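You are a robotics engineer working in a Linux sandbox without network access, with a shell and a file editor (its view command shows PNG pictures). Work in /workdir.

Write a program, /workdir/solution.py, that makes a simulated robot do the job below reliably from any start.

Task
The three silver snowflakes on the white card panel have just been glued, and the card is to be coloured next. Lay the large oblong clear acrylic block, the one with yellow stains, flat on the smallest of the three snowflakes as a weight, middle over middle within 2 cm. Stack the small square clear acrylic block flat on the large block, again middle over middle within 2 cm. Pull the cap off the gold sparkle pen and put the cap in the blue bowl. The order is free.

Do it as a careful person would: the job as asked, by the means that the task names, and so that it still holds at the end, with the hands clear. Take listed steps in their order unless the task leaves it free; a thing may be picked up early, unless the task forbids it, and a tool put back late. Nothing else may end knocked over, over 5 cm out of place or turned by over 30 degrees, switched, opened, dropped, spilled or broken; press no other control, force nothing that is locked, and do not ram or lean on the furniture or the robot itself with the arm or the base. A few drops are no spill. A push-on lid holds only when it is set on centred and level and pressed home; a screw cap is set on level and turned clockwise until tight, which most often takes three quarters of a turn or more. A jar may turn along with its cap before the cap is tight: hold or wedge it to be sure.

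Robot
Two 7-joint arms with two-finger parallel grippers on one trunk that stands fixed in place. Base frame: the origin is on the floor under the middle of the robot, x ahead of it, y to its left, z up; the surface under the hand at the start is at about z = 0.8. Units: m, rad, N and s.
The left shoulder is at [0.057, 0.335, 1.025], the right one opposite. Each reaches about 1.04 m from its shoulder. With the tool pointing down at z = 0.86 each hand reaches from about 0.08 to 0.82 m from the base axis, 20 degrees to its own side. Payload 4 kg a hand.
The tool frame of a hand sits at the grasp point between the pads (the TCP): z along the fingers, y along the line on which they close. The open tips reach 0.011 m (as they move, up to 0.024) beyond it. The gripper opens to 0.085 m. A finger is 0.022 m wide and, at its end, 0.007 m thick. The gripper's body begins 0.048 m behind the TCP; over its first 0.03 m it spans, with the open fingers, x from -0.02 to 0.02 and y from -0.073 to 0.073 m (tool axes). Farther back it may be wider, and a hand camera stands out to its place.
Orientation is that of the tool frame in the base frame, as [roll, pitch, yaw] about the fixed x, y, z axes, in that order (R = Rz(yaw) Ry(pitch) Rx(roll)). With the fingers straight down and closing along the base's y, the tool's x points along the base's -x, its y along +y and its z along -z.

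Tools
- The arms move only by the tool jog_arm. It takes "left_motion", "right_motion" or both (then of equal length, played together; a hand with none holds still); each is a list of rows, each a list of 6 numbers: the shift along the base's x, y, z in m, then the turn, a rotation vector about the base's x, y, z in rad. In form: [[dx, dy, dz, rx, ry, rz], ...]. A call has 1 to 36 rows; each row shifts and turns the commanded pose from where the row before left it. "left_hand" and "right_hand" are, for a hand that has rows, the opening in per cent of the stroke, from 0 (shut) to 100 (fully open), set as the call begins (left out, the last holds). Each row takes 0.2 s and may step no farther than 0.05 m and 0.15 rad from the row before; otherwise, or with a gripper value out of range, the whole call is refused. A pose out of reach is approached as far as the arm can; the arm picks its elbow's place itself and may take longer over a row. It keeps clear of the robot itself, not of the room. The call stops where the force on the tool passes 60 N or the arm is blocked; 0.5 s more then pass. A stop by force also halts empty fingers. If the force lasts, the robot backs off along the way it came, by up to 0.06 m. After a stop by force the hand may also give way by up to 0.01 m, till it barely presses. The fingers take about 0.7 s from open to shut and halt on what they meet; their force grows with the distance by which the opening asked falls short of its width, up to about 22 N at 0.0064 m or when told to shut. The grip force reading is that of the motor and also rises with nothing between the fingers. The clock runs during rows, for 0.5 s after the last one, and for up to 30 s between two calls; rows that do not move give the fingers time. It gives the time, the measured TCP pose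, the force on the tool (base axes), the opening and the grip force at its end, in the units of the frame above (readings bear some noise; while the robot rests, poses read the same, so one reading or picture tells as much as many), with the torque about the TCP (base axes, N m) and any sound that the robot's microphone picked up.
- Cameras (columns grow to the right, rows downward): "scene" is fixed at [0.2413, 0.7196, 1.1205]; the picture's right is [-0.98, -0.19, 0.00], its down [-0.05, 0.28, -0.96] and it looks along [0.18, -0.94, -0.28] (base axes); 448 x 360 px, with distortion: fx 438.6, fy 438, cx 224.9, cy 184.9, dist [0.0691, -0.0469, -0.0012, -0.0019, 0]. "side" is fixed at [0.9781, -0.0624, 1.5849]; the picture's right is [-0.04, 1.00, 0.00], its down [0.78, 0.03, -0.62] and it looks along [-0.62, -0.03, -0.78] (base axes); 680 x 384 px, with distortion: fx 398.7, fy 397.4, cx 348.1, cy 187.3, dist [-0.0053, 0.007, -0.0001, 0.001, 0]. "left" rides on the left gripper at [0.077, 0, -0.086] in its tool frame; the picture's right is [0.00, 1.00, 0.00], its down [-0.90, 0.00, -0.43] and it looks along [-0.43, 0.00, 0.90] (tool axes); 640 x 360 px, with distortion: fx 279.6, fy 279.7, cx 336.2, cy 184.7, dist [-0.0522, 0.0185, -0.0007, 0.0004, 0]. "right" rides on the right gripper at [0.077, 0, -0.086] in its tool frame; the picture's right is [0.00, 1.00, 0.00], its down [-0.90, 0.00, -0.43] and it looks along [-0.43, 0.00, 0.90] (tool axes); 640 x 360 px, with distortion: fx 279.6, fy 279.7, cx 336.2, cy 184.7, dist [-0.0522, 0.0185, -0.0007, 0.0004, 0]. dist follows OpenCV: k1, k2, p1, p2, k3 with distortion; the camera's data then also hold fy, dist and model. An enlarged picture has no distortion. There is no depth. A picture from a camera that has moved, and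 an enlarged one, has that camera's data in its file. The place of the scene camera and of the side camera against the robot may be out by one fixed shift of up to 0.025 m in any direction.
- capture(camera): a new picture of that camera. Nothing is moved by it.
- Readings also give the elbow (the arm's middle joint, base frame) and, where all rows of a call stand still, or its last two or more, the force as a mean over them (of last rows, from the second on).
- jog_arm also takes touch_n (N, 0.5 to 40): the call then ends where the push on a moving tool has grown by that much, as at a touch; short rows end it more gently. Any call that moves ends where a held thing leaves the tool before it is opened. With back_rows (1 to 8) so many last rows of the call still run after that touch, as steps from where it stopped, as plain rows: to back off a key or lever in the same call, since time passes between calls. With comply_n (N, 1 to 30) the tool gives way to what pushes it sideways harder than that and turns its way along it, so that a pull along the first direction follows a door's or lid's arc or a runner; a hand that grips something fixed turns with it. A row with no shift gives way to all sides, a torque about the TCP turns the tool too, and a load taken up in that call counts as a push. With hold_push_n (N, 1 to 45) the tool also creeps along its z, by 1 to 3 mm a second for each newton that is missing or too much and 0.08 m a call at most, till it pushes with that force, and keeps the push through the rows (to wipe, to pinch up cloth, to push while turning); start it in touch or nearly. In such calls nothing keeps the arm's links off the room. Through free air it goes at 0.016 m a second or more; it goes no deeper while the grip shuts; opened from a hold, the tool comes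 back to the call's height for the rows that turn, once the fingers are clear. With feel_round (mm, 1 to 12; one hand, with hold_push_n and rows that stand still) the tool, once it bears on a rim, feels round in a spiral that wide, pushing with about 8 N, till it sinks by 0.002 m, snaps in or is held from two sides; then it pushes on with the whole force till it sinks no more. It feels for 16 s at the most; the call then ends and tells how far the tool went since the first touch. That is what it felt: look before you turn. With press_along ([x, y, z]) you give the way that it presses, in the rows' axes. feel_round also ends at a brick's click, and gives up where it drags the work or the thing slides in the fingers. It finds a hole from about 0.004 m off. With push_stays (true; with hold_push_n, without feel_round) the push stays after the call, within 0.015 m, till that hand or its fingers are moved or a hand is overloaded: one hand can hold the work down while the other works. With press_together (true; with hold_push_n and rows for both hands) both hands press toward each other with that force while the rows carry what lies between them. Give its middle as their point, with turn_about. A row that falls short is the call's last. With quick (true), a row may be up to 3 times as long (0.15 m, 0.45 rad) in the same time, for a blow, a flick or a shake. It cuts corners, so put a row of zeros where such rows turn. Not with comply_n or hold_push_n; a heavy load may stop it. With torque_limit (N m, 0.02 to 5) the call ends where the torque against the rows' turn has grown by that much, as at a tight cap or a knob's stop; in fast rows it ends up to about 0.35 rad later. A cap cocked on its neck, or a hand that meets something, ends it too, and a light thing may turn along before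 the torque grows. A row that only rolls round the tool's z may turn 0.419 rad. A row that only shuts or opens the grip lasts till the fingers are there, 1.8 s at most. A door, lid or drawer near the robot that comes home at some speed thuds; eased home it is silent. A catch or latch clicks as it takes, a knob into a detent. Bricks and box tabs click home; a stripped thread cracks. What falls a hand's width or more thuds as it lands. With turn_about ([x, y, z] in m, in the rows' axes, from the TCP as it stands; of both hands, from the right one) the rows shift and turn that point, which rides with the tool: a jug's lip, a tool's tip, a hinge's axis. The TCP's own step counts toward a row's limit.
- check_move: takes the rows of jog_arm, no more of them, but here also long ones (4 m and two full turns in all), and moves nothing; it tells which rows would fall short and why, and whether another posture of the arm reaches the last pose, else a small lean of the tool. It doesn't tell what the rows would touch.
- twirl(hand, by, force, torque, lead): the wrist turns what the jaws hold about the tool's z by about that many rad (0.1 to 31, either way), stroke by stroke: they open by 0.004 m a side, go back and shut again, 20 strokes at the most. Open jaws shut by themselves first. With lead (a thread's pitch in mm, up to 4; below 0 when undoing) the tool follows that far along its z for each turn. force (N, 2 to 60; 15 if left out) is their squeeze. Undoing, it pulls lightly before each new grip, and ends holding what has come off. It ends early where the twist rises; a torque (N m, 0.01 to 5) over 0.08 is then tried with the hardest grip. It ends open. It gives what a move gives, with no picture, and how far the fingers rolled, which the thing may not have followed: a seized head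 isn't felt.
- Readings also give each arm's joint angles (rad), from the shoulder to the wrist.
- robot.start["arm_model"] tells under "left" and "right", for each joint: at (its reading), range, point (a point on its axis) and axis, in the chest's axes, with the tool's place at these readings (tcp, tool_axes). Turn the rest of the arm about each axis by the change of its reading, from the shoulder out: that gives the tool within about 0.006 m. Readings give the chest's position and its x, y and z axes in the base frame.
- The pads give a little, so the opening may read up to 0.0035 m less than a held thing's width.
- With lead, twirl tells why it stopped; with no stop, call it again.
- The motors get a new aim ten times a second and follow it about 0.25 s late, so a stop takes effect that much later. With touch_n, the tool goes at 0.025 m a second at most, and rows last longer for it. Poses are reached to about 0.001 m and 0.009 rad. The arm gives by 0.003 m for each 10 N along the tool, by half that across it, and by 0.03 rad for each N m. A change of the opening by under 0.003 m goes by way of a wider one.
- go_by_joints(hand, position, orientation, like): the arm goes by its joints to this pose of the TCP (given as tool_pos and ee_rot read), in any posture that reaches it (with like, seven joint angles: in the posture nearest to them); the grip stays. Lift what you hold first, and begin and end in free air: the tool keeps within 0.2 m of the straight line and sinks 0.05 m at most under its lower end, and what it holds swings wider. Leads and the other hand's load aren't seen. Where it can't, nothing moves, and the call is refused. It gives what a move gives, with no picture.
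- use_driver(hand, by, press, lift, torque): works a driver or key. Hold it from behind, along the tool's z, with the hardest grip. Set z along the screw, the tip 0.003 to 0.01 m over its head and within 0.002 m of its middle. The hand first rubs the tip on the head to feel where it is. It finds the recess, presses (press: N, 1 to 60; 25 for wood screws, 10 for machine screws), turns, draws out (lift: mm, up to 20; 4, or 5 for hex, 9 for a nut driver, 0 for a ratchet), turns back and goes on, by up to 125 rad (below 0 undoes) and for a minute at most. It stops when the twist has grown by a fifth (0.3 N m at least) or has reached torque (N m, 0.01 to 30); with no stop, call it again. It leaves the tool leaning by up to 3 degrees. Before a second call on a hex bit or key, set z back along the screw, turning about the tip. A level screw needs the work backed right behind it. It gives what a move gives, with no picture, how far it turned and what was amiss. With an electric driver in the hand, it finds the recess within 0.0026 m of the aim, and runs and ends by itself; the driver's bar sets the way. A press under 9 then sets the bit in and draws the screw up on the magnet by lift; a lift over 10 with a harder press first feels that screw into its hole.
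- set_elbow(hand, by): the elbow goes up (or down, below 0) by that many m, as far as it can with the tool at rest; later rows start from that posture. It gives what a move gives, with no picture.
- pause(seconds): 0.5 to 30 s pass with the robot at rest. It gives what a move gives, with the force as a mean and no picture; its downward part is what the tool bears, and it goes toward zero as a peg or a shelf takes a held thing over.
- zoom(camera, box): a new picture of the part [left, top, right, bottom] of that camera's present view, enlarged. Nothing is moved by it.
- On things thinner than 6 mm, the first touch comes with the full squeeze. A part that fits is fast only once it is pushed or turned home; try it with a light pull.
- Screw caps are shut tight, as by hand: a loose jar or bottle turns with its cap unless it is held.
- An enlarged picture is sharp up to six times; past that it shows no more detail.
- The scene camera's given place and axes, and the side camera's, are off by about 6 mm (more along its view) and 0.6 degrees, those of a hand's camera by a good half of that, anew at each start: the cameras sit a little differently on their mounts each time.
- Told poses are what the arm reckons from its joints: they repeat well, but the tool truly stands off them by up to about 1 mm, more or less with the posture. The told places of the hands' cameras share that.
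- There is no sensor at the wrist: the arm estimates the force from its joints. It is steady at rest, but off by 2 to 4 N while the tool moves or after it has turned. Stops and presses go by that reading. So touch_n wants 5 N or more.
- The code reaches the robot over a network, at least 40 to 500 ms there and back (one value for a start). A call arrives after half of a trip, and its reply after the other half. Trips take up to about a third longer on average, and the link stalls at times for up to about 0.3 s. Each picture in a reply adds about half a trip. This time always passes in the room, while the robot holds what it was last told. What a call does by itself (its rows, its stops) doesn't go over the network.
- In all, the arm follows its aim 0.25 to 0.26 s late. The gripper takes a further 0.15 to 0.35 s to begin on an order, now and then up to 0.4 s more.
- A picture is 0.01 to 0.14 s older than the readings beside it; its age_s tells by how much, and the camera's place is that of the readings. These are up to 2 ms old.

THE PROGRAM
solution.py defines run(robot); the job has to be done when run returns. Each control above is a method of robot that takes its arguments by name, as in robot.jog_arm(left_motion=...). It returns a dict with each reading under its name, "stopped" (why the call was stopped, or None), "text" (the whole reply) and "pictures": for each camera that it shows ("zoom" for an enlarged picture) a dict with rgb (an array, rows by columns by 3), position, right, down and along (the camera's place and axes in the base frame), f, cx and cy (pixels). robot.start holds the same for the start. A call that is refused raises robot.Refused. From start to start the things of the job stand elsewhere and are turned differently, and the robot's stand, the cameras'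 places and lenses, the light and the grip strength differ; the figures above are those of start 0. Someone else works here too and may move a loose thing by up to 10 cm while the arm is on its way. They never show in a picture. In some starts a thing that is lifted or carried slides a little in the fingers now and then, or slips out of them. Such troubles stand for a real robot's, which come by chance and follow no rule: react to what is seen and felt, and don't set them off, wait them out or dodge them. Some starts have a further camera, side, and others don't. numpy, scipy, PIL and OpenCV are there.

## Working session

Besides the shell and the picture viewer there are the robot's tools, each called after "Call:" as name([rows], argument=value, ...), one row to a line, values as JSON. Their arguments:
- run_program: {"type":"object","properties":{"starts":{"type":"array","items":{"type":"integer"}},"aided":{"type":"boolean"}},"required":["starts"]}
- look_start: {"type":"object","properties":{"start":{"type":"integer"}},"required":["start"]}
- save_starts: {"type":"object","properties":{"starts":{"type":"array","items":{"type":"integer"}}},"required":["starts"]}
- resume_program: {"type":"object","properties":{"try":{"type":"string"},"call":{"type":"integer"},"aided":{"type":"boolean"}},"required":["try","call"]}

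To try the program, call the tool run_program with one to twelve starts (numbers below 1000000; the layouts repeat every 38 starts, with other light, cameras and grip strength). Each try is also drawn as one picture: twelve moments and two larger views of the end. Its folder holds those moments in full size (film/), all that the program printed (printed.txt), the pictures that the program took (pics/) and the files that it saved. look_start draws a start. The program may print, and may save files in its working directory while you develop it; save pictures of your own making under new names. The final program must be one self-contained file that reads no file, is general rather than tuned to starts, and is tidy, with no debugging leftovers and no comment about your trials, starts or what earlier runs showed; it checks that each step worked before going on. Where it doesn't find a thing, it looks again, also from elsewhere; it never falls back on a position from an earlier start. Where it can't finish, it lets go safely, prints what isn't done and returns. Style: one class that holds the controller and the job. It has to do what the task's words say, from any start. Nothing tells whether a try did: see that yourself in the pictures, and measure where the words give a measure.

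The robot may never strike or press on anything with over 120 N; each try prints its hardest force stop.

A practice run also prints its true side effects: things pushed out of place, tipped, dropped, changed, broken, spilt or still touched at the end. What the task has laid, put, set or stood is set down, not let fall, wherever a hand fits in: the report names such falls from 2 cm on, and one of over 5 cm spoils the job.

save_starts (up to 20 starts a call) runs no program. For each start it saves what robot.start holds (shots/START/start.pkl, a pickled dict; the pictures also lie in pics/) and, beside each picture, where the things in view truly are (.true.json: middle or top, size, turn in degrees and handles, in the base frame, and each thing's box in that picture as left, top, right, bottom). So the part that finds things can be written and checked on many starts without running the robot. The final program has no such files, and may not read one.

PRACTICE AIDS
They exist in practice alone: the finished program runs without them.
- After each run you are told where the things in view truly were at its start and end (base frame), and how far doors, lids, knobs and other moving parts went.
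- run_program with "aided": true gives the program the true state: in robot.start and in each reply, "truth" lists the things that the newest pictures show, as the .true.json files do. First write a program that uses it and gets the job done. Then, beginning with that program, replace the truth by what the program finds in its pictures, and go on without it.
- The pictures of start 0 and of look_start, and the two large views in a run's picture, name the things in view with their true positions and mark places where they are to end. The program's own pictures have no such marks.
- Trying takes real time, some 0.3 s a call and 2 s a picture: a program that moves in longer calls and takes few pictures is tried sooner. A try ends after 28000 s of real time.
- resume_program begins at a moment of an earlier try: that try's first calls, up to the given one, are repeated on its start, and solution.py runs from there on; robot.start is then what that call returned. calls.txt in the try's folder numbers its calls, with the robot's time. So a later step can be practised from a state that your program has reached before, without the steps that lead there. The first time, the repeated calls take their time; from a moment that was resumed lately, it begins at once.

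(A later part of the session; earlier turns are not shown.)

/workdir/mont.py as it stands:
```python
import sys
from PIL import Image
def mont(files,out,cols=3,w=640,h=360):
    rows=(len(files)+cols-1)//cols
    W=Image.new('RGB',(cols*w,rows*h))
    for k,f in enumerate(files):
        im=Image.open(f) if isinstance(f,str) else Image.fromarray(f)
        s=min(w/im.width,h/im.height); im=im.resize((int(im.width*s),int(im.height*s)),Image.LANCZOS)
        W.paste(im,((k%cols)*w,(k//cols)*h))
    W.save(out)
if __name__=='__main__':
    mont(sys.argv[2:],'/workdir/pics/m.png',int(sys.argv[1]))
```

View /workdir/pics/m.png

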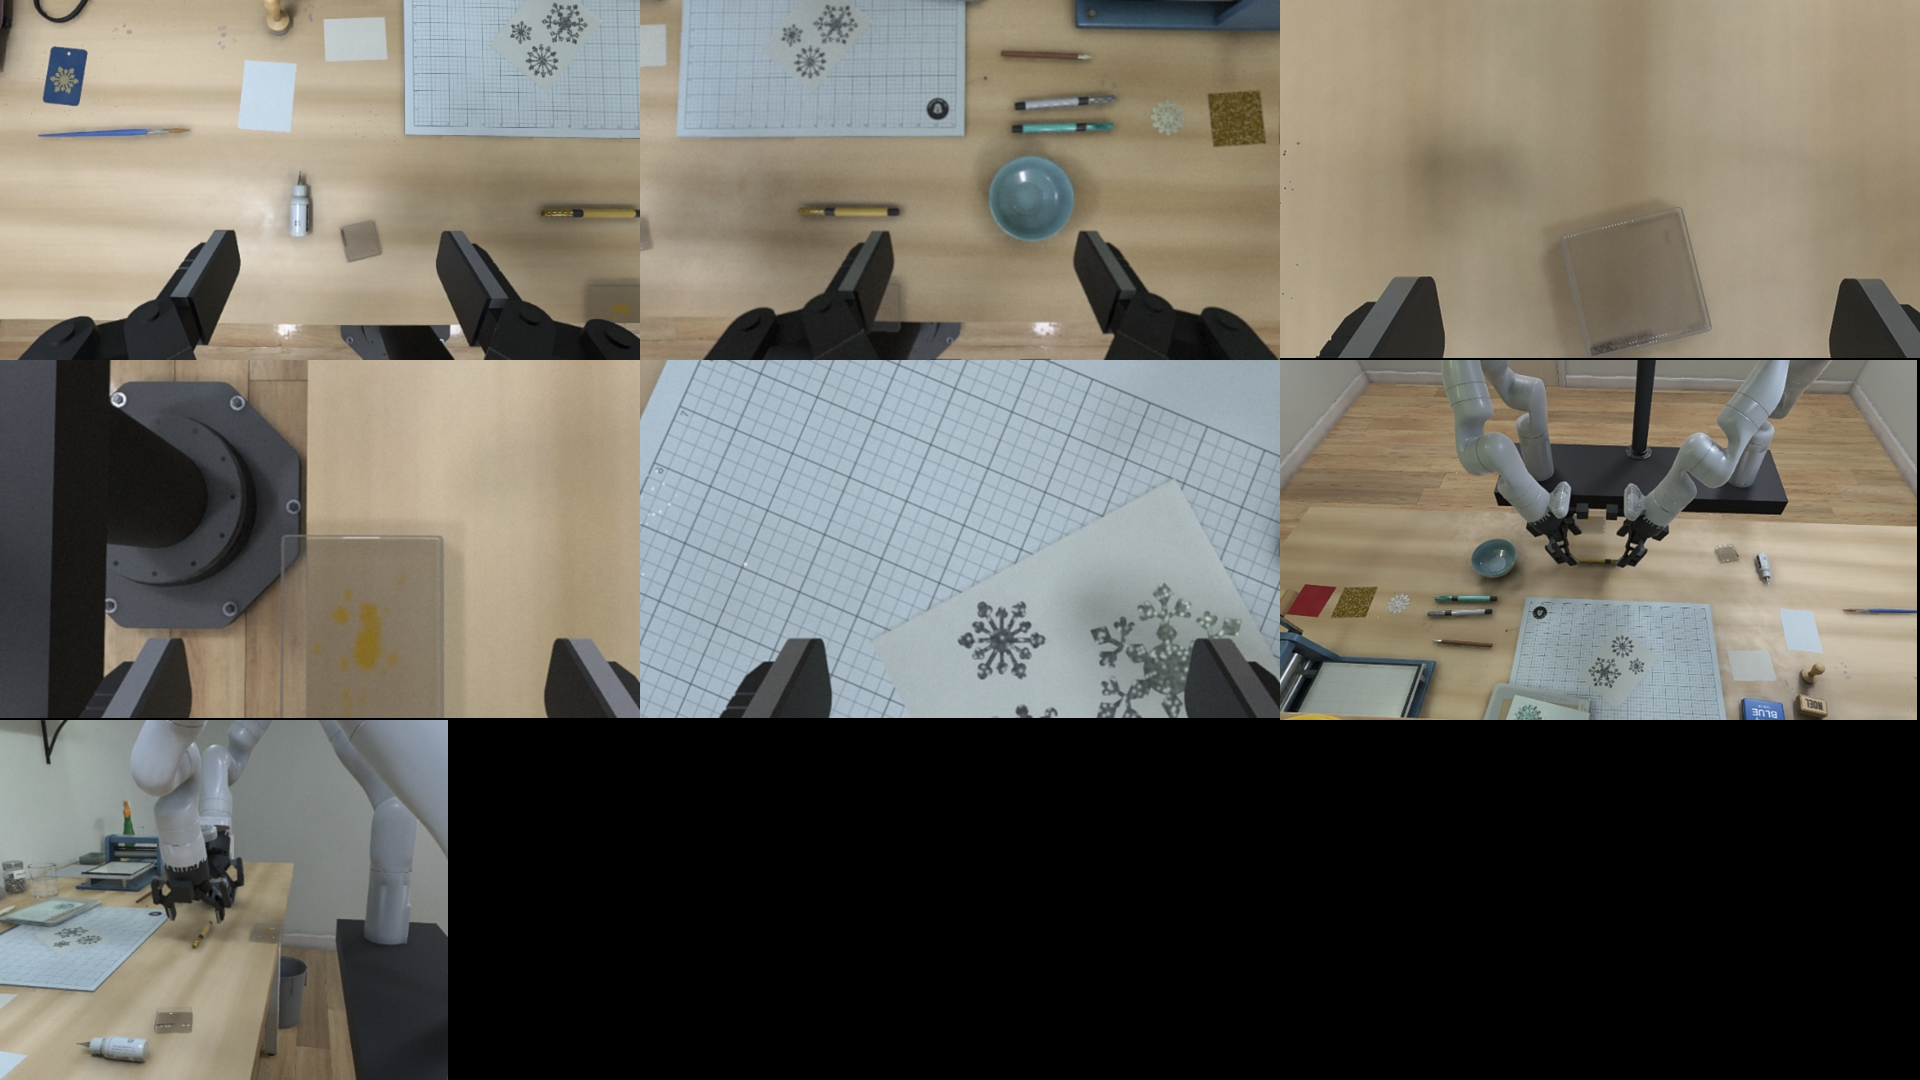

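```bash
cd /workdir; cat > solution.py <<'E'
import numpy as np, pickle, os, time
from scipy.spatial.transform import Rotation as Rot
np.set_printoptions(precision=4,suppress=True)
def frame(az,lean):
    return (Rot.from_euler('z',az)*Rot.from_euler('y',-lean)).as_matrix()@np.diag([1.,-1,-1])
def ext(w): return np.sqrt(.05715**2-(w/2-.0049)**2)-.0322
def drop(w,lean): return ext(w)*np.cos(lean)+.011*np.sin(lean)
def U(a): return np.array([np.cos(a),np.sin(a),0])
Z=np.array([0,0,1.])
class J:
    def __init__(s,r): s.r=r; s.last=r.start; s.truth={}; s.note(r.start); s.n=0
    def note(s,rep):
        if 'left_tool_pos' in rep: s.last=rep
        for t in rep.get('truth') or []: s.truth[t['name']]=t
    def pose(s,h):
        p=np.array(s.last[h+'_tool_pos']); R=Rot.from_euler('xyz',s.last[h+'_ee_rot']).as_matrix()
        az=np.arctan2(R[0,1],-R[1,1]); mid={'left':-np.pi/4,'right':np.pi/4}[h]
        az=(az-mid+np.pi)%(2*np.pi)-np.pi+mid
        lean=np.arctan2(R[2,0],-R[2,2])
        return p,R,az,lean
    def go(s,h,p=None,az=None,lean=None,step=.04,d=None,n=1,**kw):
        p0,R0,az0,l0=s.pose(h); rows=[]; R=R0
        if p is None: p=p0+(0 if d is None else d)
        keep=az is None
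        if az is None: az=az0
        if lean is None: lean=l0
        n=min(36,max(n,int(np.ceil(np.linalg.norm(p-p0)/step)),int(np.ceil(np.hypot(az-az0,lean-l0)/0.13))))
        for i in range(1,n+1):
            R1=R if keep else frame(az0+(az-az0)*i/n,l0+(lean-l0)*i/n)
            rows.append([*((np.array(p)-p0)/n),*Rot.from_matrix(R1@R.T).as_rotvec()]); R=R1
        kw[h+'_motion']=[[float(x) for x in r] for r in rows]
        if 'w' in kw: kw[h+'_hand']=float(min(100,kw.pop('w')/.085*100))
        rep=s.r.jog_arm(**kw); s.note(rep)
        print('GO',h,p,'->',rep[h+'_tool_pos'],'F',rep[h+'_contact_force'],'w',rep[h+'_opening'],rep[h+'_gripper_force'],rep['stopped'],{k:v for k,v in rep.items() if not k.startswith(('left','right','chest','truth','text','pict','stopped'))})
        return rep
    def see(s,h,box=None):
        rep=s.r.capture(camera=h) if box is None else s.r.zoom(camera=h,box=box); s.note(rep)
def run(robot):
    j=J(robot); L=np.radians(28); T=j.truth
    C=lambda n: np.array(T[n]['centre'])
    j.go('left',np.array([.36,.22,1.08]),0.,L); j.go('right',np.array([.36,-.3,1.08]),0.,L)
    j.see('left'); j.see('right')
    r=robot.check_move(left_motion=[[0.9,0,0,0,0,0]]); print({k:v for k,v in r.items() if k!='truth'})
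    j.go('left',np.array([.36,.1,.86]),-np.pi/2,L)
    for w in [.085,.064,.048,.025,.0]:
        j.go('left',np.array([.36,.1,.8+drop(w,L)+.008]),w=w,n=5)
        r=j.go('left',d=-Z*.02,step=.001,touch_n=6); print('TIP',w,r['left_tool_pos'][2]-drop(w,L))
        if w==.085: print(r['text'])
        j.go('left',n=3)
        j.go('left',d=Z*.002,n=3)
        j.go('left',d=Z*.02)
    j.go('left',np.array([.36,.4,1.05]),-1.,L,w=.085)
    def pick(h,c,az,w,z=.8):
        p=np.array([c[0],c[1],z+.0015+drop(w,L)])-U(az)*.0035
        j.go(h,p+Z*.12,az,L,w=min(.085,w+.024)); j.see(h)
        j.go(h,p+Z*.03,az,L); j.see(h)
        j.go(h,p,step=.004,touch_n=6)
        j.go(h,w=max(0,w-.012),n=6)
        j.go(h,d=Z*.035,step=.01); j.see(h)
    def place(h,c,az,w,z):
        p=np.array([c[0],c[1],z+.0015+drop(w,L)])-U(az)*.0035
        j.go(h,np.r_[p[:2],j.pose(h)[0][2]],az,L,step=.02); j.see(h)
        j.go(h,p+Z*.006,step=.01)
        j.go(h,p-Z*.006,step=.001,touch_n=6)
        j.go(h,w=min(.085,w+.02),n=6)
        j.go(h,d=Z*.04,step=.01); j.see(h)
        j.go(h,p+Z*.1-U(az)*.03,w=.085); j.see(h); j.see(h,[160,90,480,270])
    f=C('small silver snowflake')
    pick('right',C('large acrylic block'),np.pi/2,.064)
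    place('right',f,.45,.064,.804)
    j.go('right',np.array([.36,-.45,1.05]),1.,L)
    az=np.radians(T['small acrylic block']['yaw'])
    pick('left',C('small acrylic block'),az,.048)
    place('left',f,-.45,.048,.816)
    j.go('left',np.array([.4,.25,1.0]),-1.5,L)
    L=np.radians(33)
    c=C('gold sparkle pen'); cap=C('gold pen cap')
    z=.8015+drop(.011,L)
    p=np.array([c[0],c[1]-.05-.0035,z])
    j.go('right',p+Z*.1,np.pi/2,L,w=.035); j.see('right')
    j.go('right',p+Z*.02); j.go('right',p,step=.004,touch_n=6); j.go('right',w=0,n=6); j.see('right')
    p=np.array([c[0],cap[1]+.003+.0035,z])
    j.go('left',p+Z*.03+[0,.06,0],-np.pi/2,L,w=.035); j.see('left')
    j.go('left',p+Z*.02);j.go('left',p,step=.004,touch_n=6); j.go('left',w=0,n=6); j.see('left')
    robot.capture(camera='side')
    for i in range(6):
        r=j.go('left',d=np.array([0,.003,0]),n=2); print(r['right_contact_force'],r['right_tool_pos'])
    j.go('left',d=np.array([0,.035,0]),step=.005); j.see('left'); j.see('right')
    j.go('left',w=.025,n=6); j.go('left',d=Z*.05,step=.01)
    j.go('left',np.array([.36,.4,1.05]),-1.,L,w=.085)
    j.go('right',w=.025,n=6); j.go('right',d=Z*.08,step=.01); j.see('right')
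    L=np.radians(28)
    pick('right',C('gold pen cap'),np.pi/2,.011)
    b=C('blue sorting bowl')
    j.go('right',d=Z*.03)
    p=np.array([b[0],b[1],j.pose('right')[0][2]])
    j.go('right',p,step=.02); j.see('right')
    j.go('right',d=-Z*.04,step=.01)
    j.go('right',d=-Z*.03,step=.001,touch_n=6); robot.capture(camera='side')
    j.go('right',w=.025,n=6); j.go('right',d=Z*.12,step=.02); j.see('right')
E
```

```text
(no output)
```

Call:
run_program(starts=[0], aided=true)

```text
start 0: the program ran to its end; ended at 172 s after 115 calls; force stops 0; side effects: none; picture: runs/005_start0/film.png
truly, at the start (base frame, m): large acrylic block middle [0.323, -0.145, 0.806], turned -90.0 degrees; small silver snowflake middle [0.719, -0.017, 0.804], turned -67.0 degrees; small acrylic block middle [0.417, 0.218, 0.805], turned -76.0 degrees; gold sparkle pen middle [0.456, -0.116, 0.806], turned -90.0 degrees; blue sorting bowl middle [0.477, -0.366, 0.821], turned -38.0 degrees; gold pen cap middle [0.456, -0.06, 0.806], turned -90.0 degrees; fine-tip glue bottle middle [0.456, 0.3, 0.812], turned -90.0 degrees; glue nozzle middle [0.495, 0.3, 0.812], turned -90.0 degrees; teal sparkle pen middle [0.577, -0.415, 0.806], turned 92.0 degrees; silver sparkle pen middle [0.614, -0.418, 0.806], turned 95.0 degrees; medium silver snowflake middle [0.677, -0.048, 0.804], turned -88.0 degrees; wax picker middle [0.685, -0.397, 0.804], turned -3.0 degrees; teal pen cap middle [0.579, -0.47, 0.806], turned 92.0 degrees; large silver snowflake middle [0.734, -0.084, 0.804], turned -33.0 degrees; white card panel middle [0.718, -0.055, 0.804], turned -129.0 degrees; grid paper pad middle [0.724, -0.061, 0.802], turned -90.0 degrees
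truly, at the end (base frame, m): large acrylic block middle [0.719, -0.017, 0.81], turned -154.0 degrees; small acrylic block middle [0.72, -0.017, 0.821], turned -26.0 degrees; gold sparkle pen middle [0.456, -0.116, 0.806], turned -90.0 degrees; blue sorting bowl middle [0.477, -0.366, 0.821], turned -38.0 degrees; gold pen cap middle [0.477, -0.361, 0.813], turned -65.0 degrees; teal sparkle pen middle [0.577, -0.415, 0.806], turned 92.0 degrees; silver sparkle pen middle [0.614, -0.418, 0.806], turned 95.0 degrees; teal pen cap middle [0.579, -0.47, 0.806], turned 92.0 degrees; silver pen cap middle [0.619, -0.474, 0.806], turned 95.0 degrees; red stopper pin middle [0.648, -0.295, 0.802], turned -165.0 degrees; wax picker middle [0.685, -0.397, 0.804], turned -3.0 degrees; fine-tip glue bottle middle [0.456, 0.3, 0.812], turned -90.0 degrees; medium snowflake die middle [0.595, -0.575, 0.8], turned -90.0 degrees; glue nozzle middle [0.495, 0.3, 0.812], turned -90.0 degrees; art brush middle [0.565, 0.57, 0.805], turned -88.0 degrees; white background card middle [0.62, 0.35, 0.8], turned -94.0 degrees
0.8283]
GO left [ 0.4552 -0.0385  0.8291] -> [0.4554, -0.0382, 0.829] F [0.0, -0.6, 1.3] w 0.0112 21.6 None {'time_s': 131.7}
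[0.4, 1.1, -0.4] [0.4563, -0.1695, 0.8283]
GO left [ 0.4554 -0.0352  0.829 ] -> [0.4551, -0.0359, 0.8293] F [-0.3, 0.1, 1.1] w 0.0112 21.7 None {'time_s': 132.6}
[0.1, 0.5, 0.4] [0.4563, -0.1695, 0.8283]
GO left [ 0.4551 -0.0009  0.8293] -> [0.455, -0.0004, 0.8297] F [0.5, 0.5, 0.5] w 0.0112 21.9 None {'time_s': 134.8}
GO left [ 0.455  -0.0004  0.8297] -> [0.4552, -0.0006, 0.8299] F [0.5, 1.0, 0.7] w 0.0252 0.1 None {'time_s': 137.2}
GO left [ 0.4552 -0.0006  0.8799] -> [0.4551, -0.0007, 0.8797] F [-0.2, 0.1, -0.2] w 0.0252 0.1 None {'time_s': 139.0}
GO left [0.36 0.4  1.05] -> [0.3598, 0.4007, 1.0496] F [-0.4, 0.5, 0.9] w 0.0852 0.0 None {'time_s': 142.1}
GO right [ 0.4563 -0.1694  0.8283] -> [0.4563, -0.1694, 0.8284] F [1.5, 1.3, 0.1] w 0.0256 0.0 None {'time_s': 144.3}
GO right [ 0.4563 -0.1694  0.9084] -> [0.4565, -0.1701, 0.9081] F [-0.3, 0.6, -0.6] w 0.0256 0.0 None {'time_s': 146.4}
GO right [ 0.455  -0.0105  0.9487] -> [0.4552, -0.0097, 0.9492] F [1.5, 0.2, 0.5] w 0.0356 0.1 None {'time_s': 148.4}
GO right [ 0.455  -0.0105  0.8587] -> [0.4545, -0.011, 0.8575] F [0.5, 2.3, 0.0] w 0.0356 0.0 None {'time_s': 149.7}
GO right [ 0.455  -0.0105  0.8287] -> [0.4556, -0.0104, 0.8294] F [1.3, -0.3, 1.3] w 0.0356 0.0 None {'time_s': 151.9}
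GO right [ 0.4556 -0.0104  0.8294] -> [0.4557, -0.0104, 0.8294] F [0.8, 0.1, 0.8] w 0.0112 22.0 None {'time_s': 154.3}
GO right [ 0.4557 -0.0104  0.8644] -> [0.4552, -0.0102, 0.865] F [0.7, -1.0, -0.2] w 0.0112 21.6 None {'time_s': 155.7}
GO right [ 0.4552 -0.0102  0.895 ] -> [0.4557, -0.0106, 0.8944] F [-0.3, -0.4, 0.5] w 0.0112 21.7 None {'time_s': 156.6}
GO right [ 0.477  -0.366   0.8944] -> [0.4769, -0.3654, 0.8943] F [1.9, -1.1, -0.4] w 0.0112 21.9 None {'time_s': 160.8}
GO right [ 0.4769 -0.3654  0.8543] -> [0.4773, -0.365, 0.8549] F [0.8, -1.5, 0.9] w 0.0112 21.4 None {'time_s': 162.5}
GO right [ 0.4773 -0.365   0.8249] -> [0.4774, -0.3649, 0.8362] F [-0.3, 0.2, 0.5] w 0.0112 21.9 stopped in row 23 (right hand): the force on the tool changed by as much as was asked; the commanded pose now lies on the row's line, as far along as the tool got {'time_s': 167.7}
GO right [ 0.4774 -0.3649  0.8362] -> [0.4774, -0.3648, 0.8363] F [0.6, 0.8, 0.4] w 0.0252 0.1 None {'time_s': 170.0}
GO right [ 0.4774 -0.3648  0.9563] -> [0.4772, -0.3655, 0.9563] F [-0.5, -0.4, -1.3] w 0.0252 0.0 None {'time_s': 171.8}
```

```bash
cd /workdir; sed -e "s/{'time_s': [0-9.]*}//" -e 's/stopped in row \([0-9]*\).*/STOP \1/' runs/005_start0/printed.txt | cut -c1-420 | grep -v -E "^(left|right|chest)" | head -84 | cut -c1-330; python3 mont.py 4 $(ls runs/005_start0/pics/*.png | grep -v 000_ | tail -n +3)
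```

```text
GO left [0.36 0.22 1.08] -> [0.36, 0.2202, 1.0784] F [-3.7, -1.6, 2.5] w 0.0852 0.1 None 
GO right [ 0.36 -0.3   1.08] -> [0.3595, -0.2998, 1.0789] F [-2.1, 0.2, 1.3] w 0.0852 0.0 None 
{'stopped': None, 'text': 'left hand would fall short: row 1 (row 1: joint 4 at its end (1 is at the shoulder); short by 0.403 m and 0.0 rad; no clear posture reaches the last pose from here)', 'left hand would fall short': 'row 1 (row 1: joint 4 at its end (1 is at the shoulder); short by 0.403 m and 0.0 rad; no clear posture r
GO left [0.36 0.1  0.86] -> [0.359, 0.1003, 0.8603] F [-3.1, -0.5, 3.1] w 0.0852 0.0 None 
GO left [0.36   0.1    0.8227] -> [0.3602, 0.0999, 0.8227] F [-0.6, -0.3, 2.8] w 0.0852 0.0 None 
GO left [0.3602 0.0999 0.8027] -> [0.3611, 0.1001, 0.815] F [-1.7, 0.0, 0.5] w 0.0852 0.0 STOP 11
TIP 0.085 0.8002654722631288
time_s: 19.8
STOP 11
GO left [0.3611 0.1001 0.815 ] -> [0.3602, 0.0998, 0.8151] F [-0.9, -0.4, 0.2] w 0.0852 0.1 None 
GO left [0.3602 0.0998 0.8171] -> [0.3597, 0.0997, 0.8173] F [-1.2, 0.0, -1.4] w 0.0852 0.0 None 
GO left [0.3597 0.0997 0.8373] -> [0.3599, 0.1001, 0.8368] F [-2.0, -0.5, -1.5] w 0.0852 0.0 None 
GO left [0.36   0.1    0.8292] -> [0.3604, 0.0999, 0.8298] F [-1.6, -0.4, -0.6] w 0.0644 0.1 None 
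GO left [0.3604 0.0999 0.8098] -> [0.3605, 0.1, 0.8211] F [0.3, -0.1, 0.6] w 0.0644 0.3 STOP 12
TIP 0.064 0.7999402232785008
GO left [0.3605 0.1    0.8211] -> [0.3605, 0.1, 0.8212] F [0.3, -0.3, 0.5] w 0.0644 0.1 None 
GO left [0.3605 0.1    0.8232] -> [0.3604, 0.0999, 0.8232] F [2.1, -1.2, 0.5] w 0.0644 0.0 None 
GO left [0.3604 0.0999 0.8432] -> [0.3606, 0.1001, 0.8427] F [0.5, 0.3, 0.5] w 0.0644 0.0 None 
GO left [0.36   0.1    0.8323] -> [0.3598, 0.0996, 0.8324] F [0.7, -0.3, 0.6] w 0.0484 0.1 None 
GO left [0.3598 0.0996 0.8124] -> [0.3601, 0.0994, 0.8241] F [-0.4, -0.1, 0.0] w 0.0484 0.2 STOP 12
TIP 0.048 0.7998077836545917
GO left [0.3601 0.0994 0.8241] -> [0.3602, 0.0994, 0.8241] F [-0.2, -0.3, -0.2] w 0.0484 0.0 None 
GO left [0.3602 0.0994 0.8261] -> [0.36, 0.0995, 0.8263] F [-0.4, -0.8, -0.3] w 0.0484 0.0 None 
GO left [0.36   0.0995 0.8463] -> [0.36, 0.0994, 0.8462] F [-0.2, 0.3, 0.2] w 0.0484 0.0 None 
GO left [0.36   0.1    0.8347] -> [0.3598, 0.1002, 0.8346] F [0.3, -0.5, -0.3] w 0.0252 0.1 None 
GO left [0.3598 0.1002 0.8146] -> [0.3603, 0.1003, 0.8265] F [0.7, 1.0, 0.9] w 0.0252 0.2 STOP 12
TIP 0.025 0.7997544465982693
GO left [0.3603 0.1003 0.8265] -> [0.3604, 0.1003, 0.8265] F [0.5, 1.0, 0.5] w 0.0252 0.1 None 
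GO left [0.3604 0.1003 0.8285] -> [0.3598, 0.1001, 0.8282] F [-0.6, 1.6, -0.3] w 0.0252 0.1 None 
GO left [0.3598 0.1001 0.8482] -> [0.3602, 0.1002, 0.8489] F [-1.5, 1.6, -0.6] w 0.0252 0.1 None 
GO left [0.36  0.1   0.835] -> [0.3597, 0.1003, 0.8345] F [-1.4, 0.1, -1.0] w 0.0 16.3 None 
GO left [0.3597 0.1003 0.8145] -> [0.3598, 0.1001, 0.8266] F [0.1, 0.2, 2.9] w 0.0 16.2 STOP 10
TIP 0.0 0.7995920855580192
GO left [0.3598 0.1001 0.8266] -> [0.3597, 0.1001, 0.8266] F [-0.4, 0.3, 2.9] w 0.0 15.7 None 
GO left [0.3597 0.1001 0.8286] -> [0.3598, 0.1001, 0.8286] F [0.1, 0.8, 0.7] w 0.0 16.1 None 
GO left [0.3598 0.1001 0.8486] -> [0.3598, 0.1004, 0.8489] F [1.5, 0.7, 0.6] w 0.0 16.1 None 
GO left [0.36 0.4  1.05] -> [0.3594, 0.4002, 1.0495] F [0.1, 1.3, -0.5] w 0.0852 0.0 None 
GO right [ 0.323  -0.1485  0.9427] -> [0.3231, -0.1483, 0.9422] F [-1.3, 0.6, 0.0] w 0.0852 0.1 None 
GO right [ 0.323  -0.1485  0.8527] -> [0.3229, -0.1485, 0.8531] F [-0.3, 0.2, -0.1] w 0.0852 0.1 None 
GO right [ 0.323  -0.1485  0.8227] -> [0.3229, -0.1486, 0.8225] F [-0.2, -1.2, 1.4] w 0.0852 0.0 None 
GO right [ 0.3229 -0.1486  0.8225] -> [0.3229, -0.1487, 0.8227] F [-0.2, -0.4, 1.4] w 0.064 21.5 None 
GO right [ 0.3229 -0.1487  0.8577] -> [0.3225, -0.1489, 0.8575] F [0.5, 0.2, -0.6] w 0.064 21.4 None 
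GO right [ 0.7158 -0.0185  0.8575] -> [0.7157, -0.019, 0.8576] F [-1.1, -0.2, 0.3] w 0.064 21.6 None 
GO right [ 0.7158 -0.0185  0.8327] -> [0.7161, -0.0185, 0.8322] F [-1.0, 0.8, 1.3] w 0.064 21.7 None 
GO right [ 0.7158 -0.0185  0.8207] -> [0.7158, -0.0183, 0.8276] F [-0.5, -0.5, 1.0] w 0.064 22.0 STOP 10
GO right [ 0.7158 -0.0183  0.8276] -> [0.7158, -0.0182, 0.8277] F [0.4, -0.5, 0.3] w 0.0844 0.1 None 
GO right [ 0.7158 -0.0182  0.8677] -> [0.7159, -0.0179, 0.8682] F [0.6, -0.3, 0.3] w 0.0844 0.0 None 
GO right [ 0.6888 -0.0316  0.9267] -> [0.6883, -0.0321, 0.9257] F [0.8, -0.6, 0.4] w 0.0844 0.1 None 
GO right [ 0.36 -0.45  1.05] -> [0.3594, -0.4487, 1.0505] F [2.0, -1.3, -0.3] w 0.0844 0.1 None 
GO left [0.4162 0.2214 0.9458] -> [0.4157, 0.2209, 0.9455] F [1.5, 0.9, 1.0] w 0.0724 0.0 None 
GO left [0.4162 0.2214 0.8558] -> [0.4161, 0.2216, 0.8554] F [0.4, 0.2, 0.7] w 0.0724 0.1 None 
GO left [0.4162 0.2214 0.8258] -> [0.4165, 0.2217, 0.8268] F [0.3, 0.4, 0.0] w 0.0724 0.0 None 
GO left [0.4165 0.2217 0.8268] -> [0.4165, 0.2217, 0.8268] F [0.4, 0.2, 0.4] w 0.048 22.4 None 
GO left [0.4165 0.2217 0.8618] -> [0.4166, 0.2221, 0.8624] F [0.6, 0.2, -1.5] w 0.048 21.4 None 
GO left [ 0.7158 -0.0155  0.8624] -> [0.7166, -0.0169, 0.8618] F [0.2, -0.1, 0.5] w 0.048 21.1 None 
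GO left [ 0.7158 -0.0155  0.8478] -> [0.7158, -0.0144, 0.8476] F [0.6, 1.5, 0.8] w 0.048 21.8 None 
GO left [ 0.7158 -0.0155  0.8358] -> [0.7163, -0.0153, 0.8435] F [-1.2, -1.2, 0.0] w 0.048 21.6 STOP 11
GO left [ 0.7163 -0.0153  0.8435] -> [0.7163, -0.0154, 0.8436] F [-0.3, -1.3, -1.6] w 0.068 0.0 None 
GO left [ 0.7163 -0.0154  0.8836] -> [0.7159, -0.0147, 0.8836] F [0.0, -0.7, -2.5] w 0.068 0.0 None 
GO left [ 0.6888 -0.0024  0.9418] -> [0.6888, -0.003, 0.9419] F [-0.7, -0.9, -0.5] w 0.0852 0.0 None 
GO left [0.4  0.25 1.  ] -> [0.3995, 0.2499, 0.9992] F [0.2, -1.5, -1.2] w 0.0852 0.1 None 
GO right [ 0.456  -0.1695  0.9284] -> [0.4561, -0.1698, 0.9287] F [1.1, -0.7, -0.8] w 0.0352 0.0 None 
GO right [ 0.456  -0.1695  0.8484] -> [0.456, -0.1691, 0.8483] F [0.0, -1.9, -0.8] w 0.0352 0.0 None 
GO right [ 0.456  -0.1695  0.8284] -> [0.4561, -0.1693, 0.828] F [0.8, 0.5, 0.4] w 0.0352 0.1 None 
GO right [ 0.4561 -0.1693  0.828 ] -> [0.4568, -0.1694, 0.8283] F [1.5, 2.3, -0.4] w 0.0112 21.8 None 
GO left [0.456  0.0065 0.8584] -> [0.4561, 0.0069, 0.8579] F [0.2, -0.9, 0.3] w 0.0352 0.1 None 
GO left [ 0.456  -0.0535  0.8484] -> [0.457, -0.0533, 0.8485] F [0.5, -1.2, -1.8] w 0.0352 0.0 None 
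GO left [ 0.456  -0.0535  0.8284] -> [0.4561, -0.0533, 0.8295] F [-1.1, -0.7, 0.9] w 0.0352 0.0 None 
GO left [ 0.4561 -0.0533  0.8295] -> [0.4559, -0.0533, 0.8296] F [-0.3, -0.4, 0.7] w 0.0112 21.7 None 
GO left [ 0.4559 -0.0503  0.8296] -> [0.4549, -0.0519, 0.8297] F [0.9, -3.2, 1.2] w 0.0112 22.3 None 
[0.4, 2.6, -0.1] [0.456, -0.168, 0.8283]
GO left [ 0.4549 -0.0489  0.8297] -> [0.4554, -0.0472, 0.8294] F [-0.1, 0.6, 1.4] w 0.0112 21.4 None {'time_s': 128.7, 'heard': 'pop'}
[0.3, 0.7, -0.1] [0.4566, -0.1699, 0.8283]
GO left [ 0.4554 -0.0442  0.8294] -> [0.4557, -0.0444, 0.8293] F [0.3, -1.2, 1.0] w 0.0112 21.6 None 
[0.0, 0.0, -0.9] [0.4563, -0.1695, 0.8283]
GO left [ 0.4557 -0.0414  0.8293] -> [0.4552, -0.0415, 0.8291] F [0.1, -1.3, 1.5] w 0.0112 22.0 None 
[0.7, 0.2, -0.9] [0.4563, -0.1695, 0.8283]
GO left [ 0.4552 -0.0385  0.8291] -> [0.4554, -0.0382, 0.829] F [0.0, -0.6, 1.3] w 0.0112 21.6 None 
[0.4, 1.1, -0.4] [0.4563, -0.1695, 0.8283]
GO left [ 0.4554 -0.0352  0.829 ] -> [0.4551, -0.0359, 0.8293] F [-0.3, 0.1, 1.1] w 0.0112 21.7 None 
[0.1, 0.5, 0.4] [0.4563, -0.1695, 0.8283]
GO left [ 0.4551 -0.0009  0.8293] -> [0.455, -0.0004, 0.8297] F [0.5, 0.5, 0.5] w 0.0112 21.9 None 
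GO left [ 0.455  -0.0004  0.8297] -> [0.4552, -0.0006, 0.8299] F [0.5, 1.0, 0.7] w 0.0252 0.1 None 
GO left [ 0.4552 -0.0006  0.8799] -> [0.4551, -0.0007, 0.8797] F [-0.2, 0.1, -0.2] w 0.0252 0.1 None 
```

View /workdir/pics/m.png

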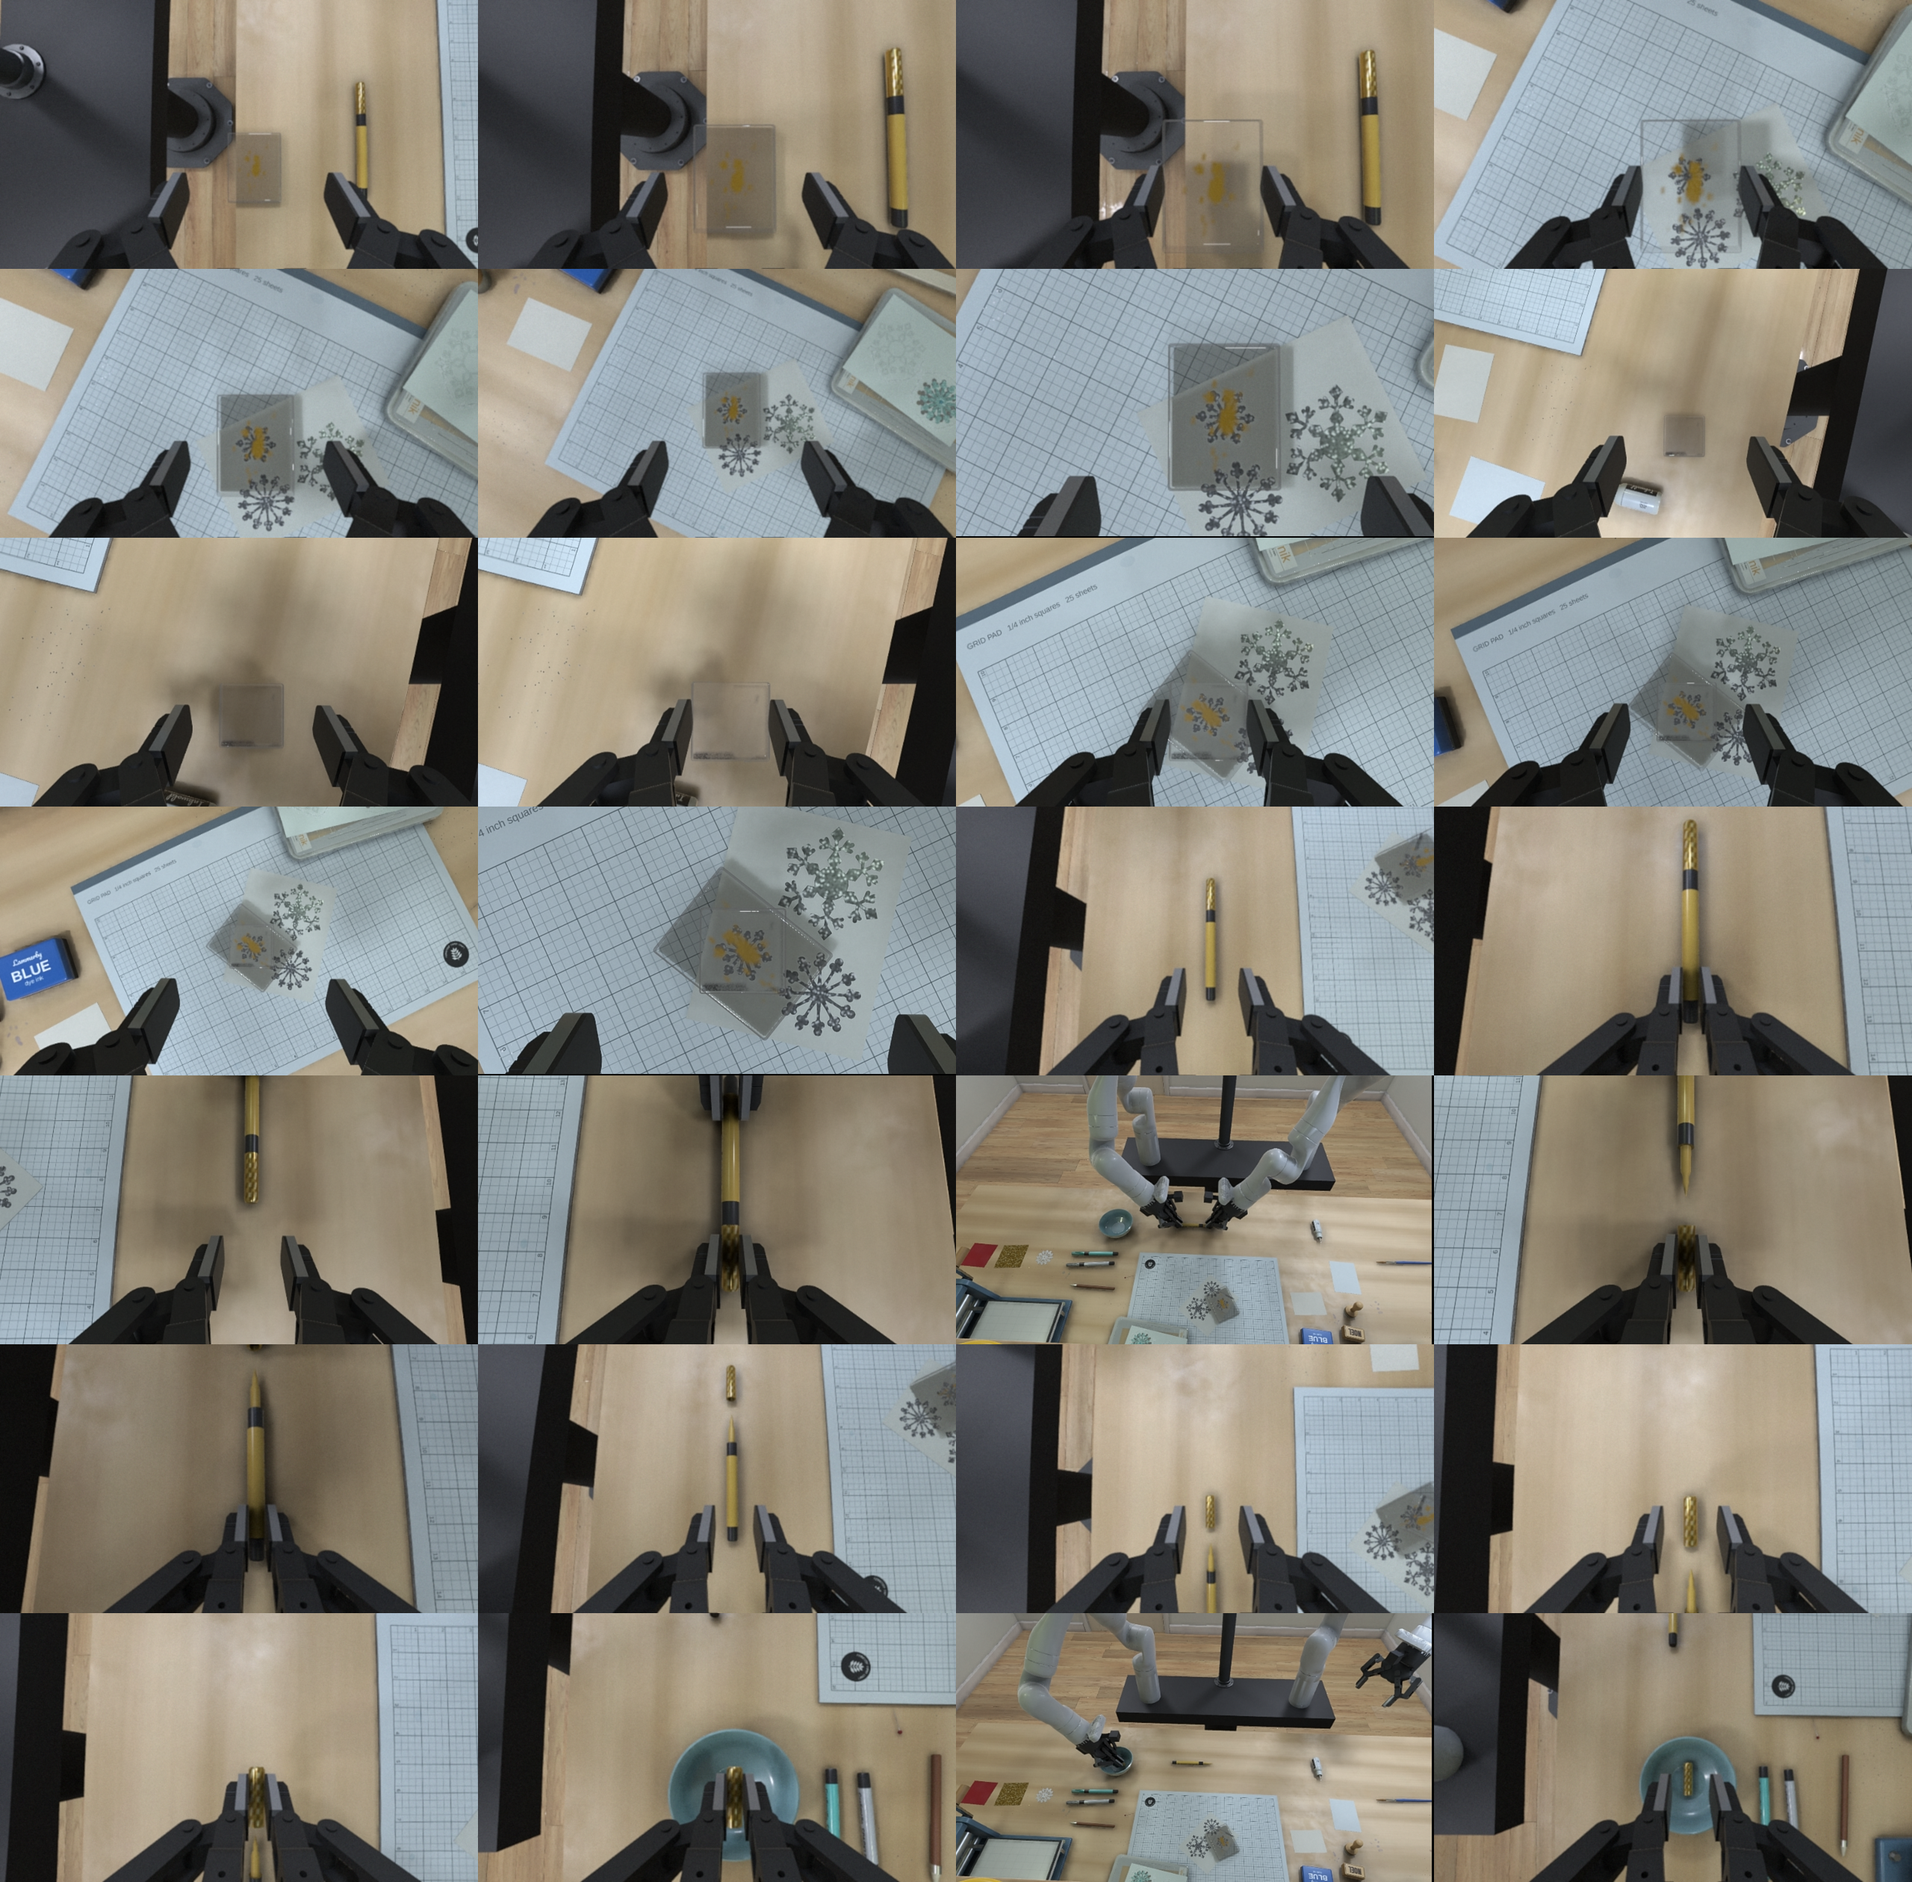

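```bash
cd /workdir; cat > job0.py <<'E'
import numpy as np, pickle
from collections import namedtuple
from scipy.spatial.transform import Rotation
np.set_printoptions(precision=4,suppress=True)
Thing = namedtuple('Thing','xy yaw')
LEAN=np.radians(28); PEN_LEAN=np.radians(33); TABLE=.8
SIZE={'large':(.084,.064,.012),'small':(.048,.048,.010),'cap':(.04,.011,.011)}
SIDE={'left':1,'right':-1}
NAMES={'large':'large acrylic block','small':'small acrylic block','cap':'gold pen cap','pen':'gold sparkle pen','bowl':'blue sorting bowl','flake':'small silver snowflake'}
def unit(a): return np.array([np.cos(a),np.sin(a)])
def wrap(a,mid=0.): return (a-mid+np.pi)%(2*np.pi)-np.pi+mid
def frame(az,lean): return Rotation.from_euler('ZY',[az,-lean]).as_matrix()@np.diag([1.,-1,-1])
def ext(w): return np.sqrt(.05715**2-(w/2-.0049)**2)-.0324
def drop(w,lean): return ext(w)*np.cos(lean)+.011*np.sin(lean)
class Job:
    def __init__(s,r):
        s.r=r; s.state=r.start; s.truth={}; s.seen=set(); s.note(r.start); s.n=0
    def note(s,rep):
        if 'left_tool_pos' in rep: s.state=rep
        if rep.get('truth'):
            s.seen={t['name'] for t in rep['truth']}
            for t in rep['truth']:
                o=s.truth.get(t['name'])
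                if o and np.linalg.norm(np.array(o['centre'])-t['centre'])>.003: print('   truth',t['name'],o['centre'],o['yaw'],'->',t['centre'],t['yaw'],t['tilt'])
                s.truth[t['name']]=t
    def thing(s,n):
        t=s.truth[NAMES[n]]; return Thing(np.array(t['centre'][:2]),np.radians(t['yaw']))
    def pose(s,h):
        R=Rotation.from_euler('xyz',s.state[h+'_ee_rot']).as_matrix()
        return np.array(s.state[h+'_tool_pos']),wrap(np.arctan2(R[0,1],-R[1,1]),-SIDE[h]*np.pi/4),np.arctan2(R[2,0],-R[2,2])
    def move(s,goals,step=.04,n=1,**kw):
        for h,(p,az,lean) in goals.items():
            p0,az0,l0=s.pose(h)
            n=max(n,int(np.ceil(np.linalg.norm(p-p0)/step)),int(np.ceil(np.hypot(wrap(az,-SIDE[h]*np.pi/4)-az0,lean-l0)/.13)))
        n=min(n,36)
        for h,(p,az,lean) in goals.items():
            p0,az0,l0=s.pose(h); az=wrap(az,-SIDE[h]*np.pi/4); R=Rotation.from_euler('xyz',s.state[h+'_ee_rot']).as_matrix(); rows=[]
            for i in range(1,n+1):
                R1=frame(az0+(az-az0)*i/n,l0+(lean-l0)*i/n)
                rows.append([float(x) for x in [*((p-p0)/n),*Rotation.from_matrix(R1@R.T).as_rotvec()]]); R=R1
            kw[h+'_motion']=rows
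        rep=s.r.jog_arm(**kw); s.note(rep)
        for h,(p,az,lean) in goals.items():
            print('GO',h,p,round(np.degrees(az)),'->',rep[h+'_tool_pos'],'F',rep[h+'_contact_force'],'w',rep[h+'_opening'],rep[h+'_gripper_force'],rep['stopped'],{k:v for k,v in rep.items() if not (k.startswith(('left_','right_','chest','truth','text','pict','stopped')) or 'allow' in k)})
        return rep
    def go(s,h,xy=None,z=None,az=None,lean=None,w=None,**kw):
        p,a,l=s.pose(h)
        if w is not None: kw[h+'_hand']=float(min(100,w/.085*100))
        return s.move({h:(np.r_[p[:2] if xy is None else xy,p[2] if z is None else z],a if az is None else az,l if lean is None else lean)},**kw)
    def look(s,h,tag,box=None):
        rep=s.r.capture(camera=h) if box is None else s.r.zoom(camera=h,box=box); s.note(rep)
        pic=next(iter(rep['pictures'].values()))
        pickle.dump(dict(pic=pic,hand=h,tag=tag,state={k:v for k,v in s.state.items() if k not in('pictures','truth')},truth=dict(s.truth),seen=s.seen),open(f'view_{s.n:03d}_{tag}.pkl','wb')); s.n+=1
    def park(s,h):
        p,a,l=s.pose(h)
        if p[2]<.92: s.go(h,z=.93)
        goal=np.array([.36,SIDE[h]*.45])
        if np.linalg.norm(p[:2]-goal)>.02: s.go(h,goal,1.06,0.,LEAN,w=.085)
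    def strain(s,h,xy,z,az,lean=LEAN):
        w=np.r_[xy,z]-.3095*frame(az,lean)[:,2]; d=w-[.057,SIDE[h]*.335,1.025]; r=np.linalg.norm(d)
        rel=abs(wrap(az-np.arctan2(d[1],d[0])))
        return ((r-.5)/.21)**4+(rel/2.2)**2+(rel/2.2)**8+max(0,.2-w[0])*20
    def place_az(s,h,xy):
        d=xy-[.057,SIDE[h]*.335]; return np.arctan2(d[1],d[0])
    def choose(s,name,t,goal):
        opts=[]
        for h in SIDE:
            for k in range(0,4,1 if name=='small' else 2):
                az=t.yaw+k*np.pi/2
                opts.append((s.strain(h,t.xy,.825,az)+s.strain(h,t.xy,.92,az)+s.strain(h,goal,.87,s.place_az(h,goal)),h,az))
        return min(opts)[1:]
    def pick(s,name,goal,floor=TABLE):
        w=SIZE[name][1]
        for k in range(4):
            t=s.thing(name); h,az=s.choose(name,t,goal)
            if name=='cap': h,az='right',np.pi/2+wrap(2*(t.yaw-np.pi/2))/2
            s.park('left' if h=='right' else 'right')
            z=floor+.002+drop(w,LEAN)
            s.go(h,t.xy-unit(az)*.0035,z+.10,az,LEAN,w=.085); s.look(h,name+'_high')
            if np.linalg.norm(s.thing(name).xy-t.xy)>.004: continue
            s.go(h,z=z+.035,w=w+.024); s.look(h,name+'_low')
            if np.linalg.norm(s.thing(name).xy-t.xy)>.004: s.go(h,z=z+.1); continue
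            s.go(h,t.xy-unit(az)*.0035,z,step=.004,touch_n=6)
            s.go(h,w=max(0,w-.012),n=5); s.look(h,name+'_grip')
            if abs(s.state[h+'_opening']-w)<.004:
                s.go(h,z=z+.038,step=.01); s.look(h,name+'_held')
                if abs(s.state[h+'_opening']-w)<.004: return h
            s.go(h,z=z+.1,w=.085); s.look(h,'lost')
    def held(s,h,name): return abs(s.state[h+'_opening']-SIZE[name][1])<.004
    def lay(s,name,target,floor):
        w=SIZE[name][1]
        for k in range(4):
            goal=s.thing(target).xy
            h=s.pick(name,goal); az=s.place_az(h,goal)
            rep=s.go(h,goal-unit(az)*.095,None,az,LEAN,step=.025); s.look(h,name+'_short')
            if s.held(h,name):
                goal=s.thing(target).xy
                rep=s.go(h,goal-unit(az)*.0035,None,az,LEAN,step=.025); s.look(h,name+'_over')
            if s.held(h,name):
                z=floor+.002+drop(w,LEAN)
                s.go(h,z=z+.008,step=.01); s.go(h,z=z-.008,step=.001,touch_n=6)
                s.go(h,w=w+.02,n=5); s.go(h,z=z+.04,step=.01,w=.085); s.look(h,name+'_laidlow')
                s.go(h,goal-unit(az)*.03,z+.09); s.look(h,name+'_laid'); s.look(h,name+'_laidzoom',[200,110,472,263])
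                print('RESULT',name,s.thing(name).xy-s.thing(target).xy)
                if np.linalg.norm(s.thing(name).xy-s.thing(target).xy)<.015: return
            else:
                s.go(h,z=.95,w=.085); s.look(h,'lost')
    def run(s):
        s.move({h:(np.array([.36,SIDE[h]*.26,1.08]),0.,LEAN) for h in SIDE})
        for h in SIDE: s.look(h,'survey')
        s.go('right',[.58,-.12],1.02,.3,LEAN); s.look('right','card')
        s.lay('large','flake',.804); s.lay('small','large',.816)
        s.park('left')
        z=TABLE+.002+drop(.011,PEN_LEAN); az=np.pi/2; u=unit(az)
        for k in range(3):
            c=s.thing('pen').xy
            s.go('right',c-u*.04,z+.10,az,PEN_LEAN,w=.085); s.look('right','pen_high')
            s.go('right',c-u*.0535,z+.035,az,PEN_LEAN,w=.03); s.look('right','pen_low')
            if np.linalg.norm(s.thing('pen').xy-c)<.004: break
        s.go('right',z=z,step=.004,touch_n=6); s.go('right',w=0,n=5); s.look('right','pen_grip')
        c=s.thing('cap').xy
        s.go('left',c+u*.07,z+.06,-az,PEN_LEAN,w=.03); s.go('left',c+u*.0065,z+.025); s.look('left','pen_capview')
        s.go('left',z=z,step=.004,touch_n=6); s.go('left',w=0,n=5)
        s.go('left',c+u*.0665,step=.004); s.look('left','pen_pulled'); s.look('right','pen_pulled')
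        s.go('left',w=.025,n=5); s.go('left',z=z+.06,step=.01); s.park('left')
        s.go('right',w=.025,n=5); s.go('right',z=z+.1,step=.02); s.look('right','pen_after')
        for k in range(3):
            b=s.thing('bowl').xy
            h=s.pick('cap',b); z=TABLE+.002+drop(.011,LEAN)
            s.go(h,z=z+.055,step=.01)
            az=s.place_az(h,b)
            for i in range(3):
                b=s.thing('bowl').xy
                if s.held(h,'cap'): s.go(h,b-unit(az)*.03,None,az,LEAN,step=.025); s.look(h,'bowl_over')
                if np.linalg.norm(b-s.thing('bowl').xy)<.004: break
            if s.held(h,'cap'): break
            s.go(h,z=.95,w=.085); s.look(h,'lost')
        s.go(h,b,None); s.go(h,z=z+.018,step=.01); s.go(h,z=z,step=.001,touch_n=6)
        s.go(h,w=.025,n=5); s.go(h,z=z+.06,step=.02); s.go(h,b-unit(az)*.02,z+.1,w=.085); s.look(h,'bowl_done')
        s.park(h)
def run(robot): Job(robot).run()
E
cp job0.py solution.py
```

```text
(no output)
```

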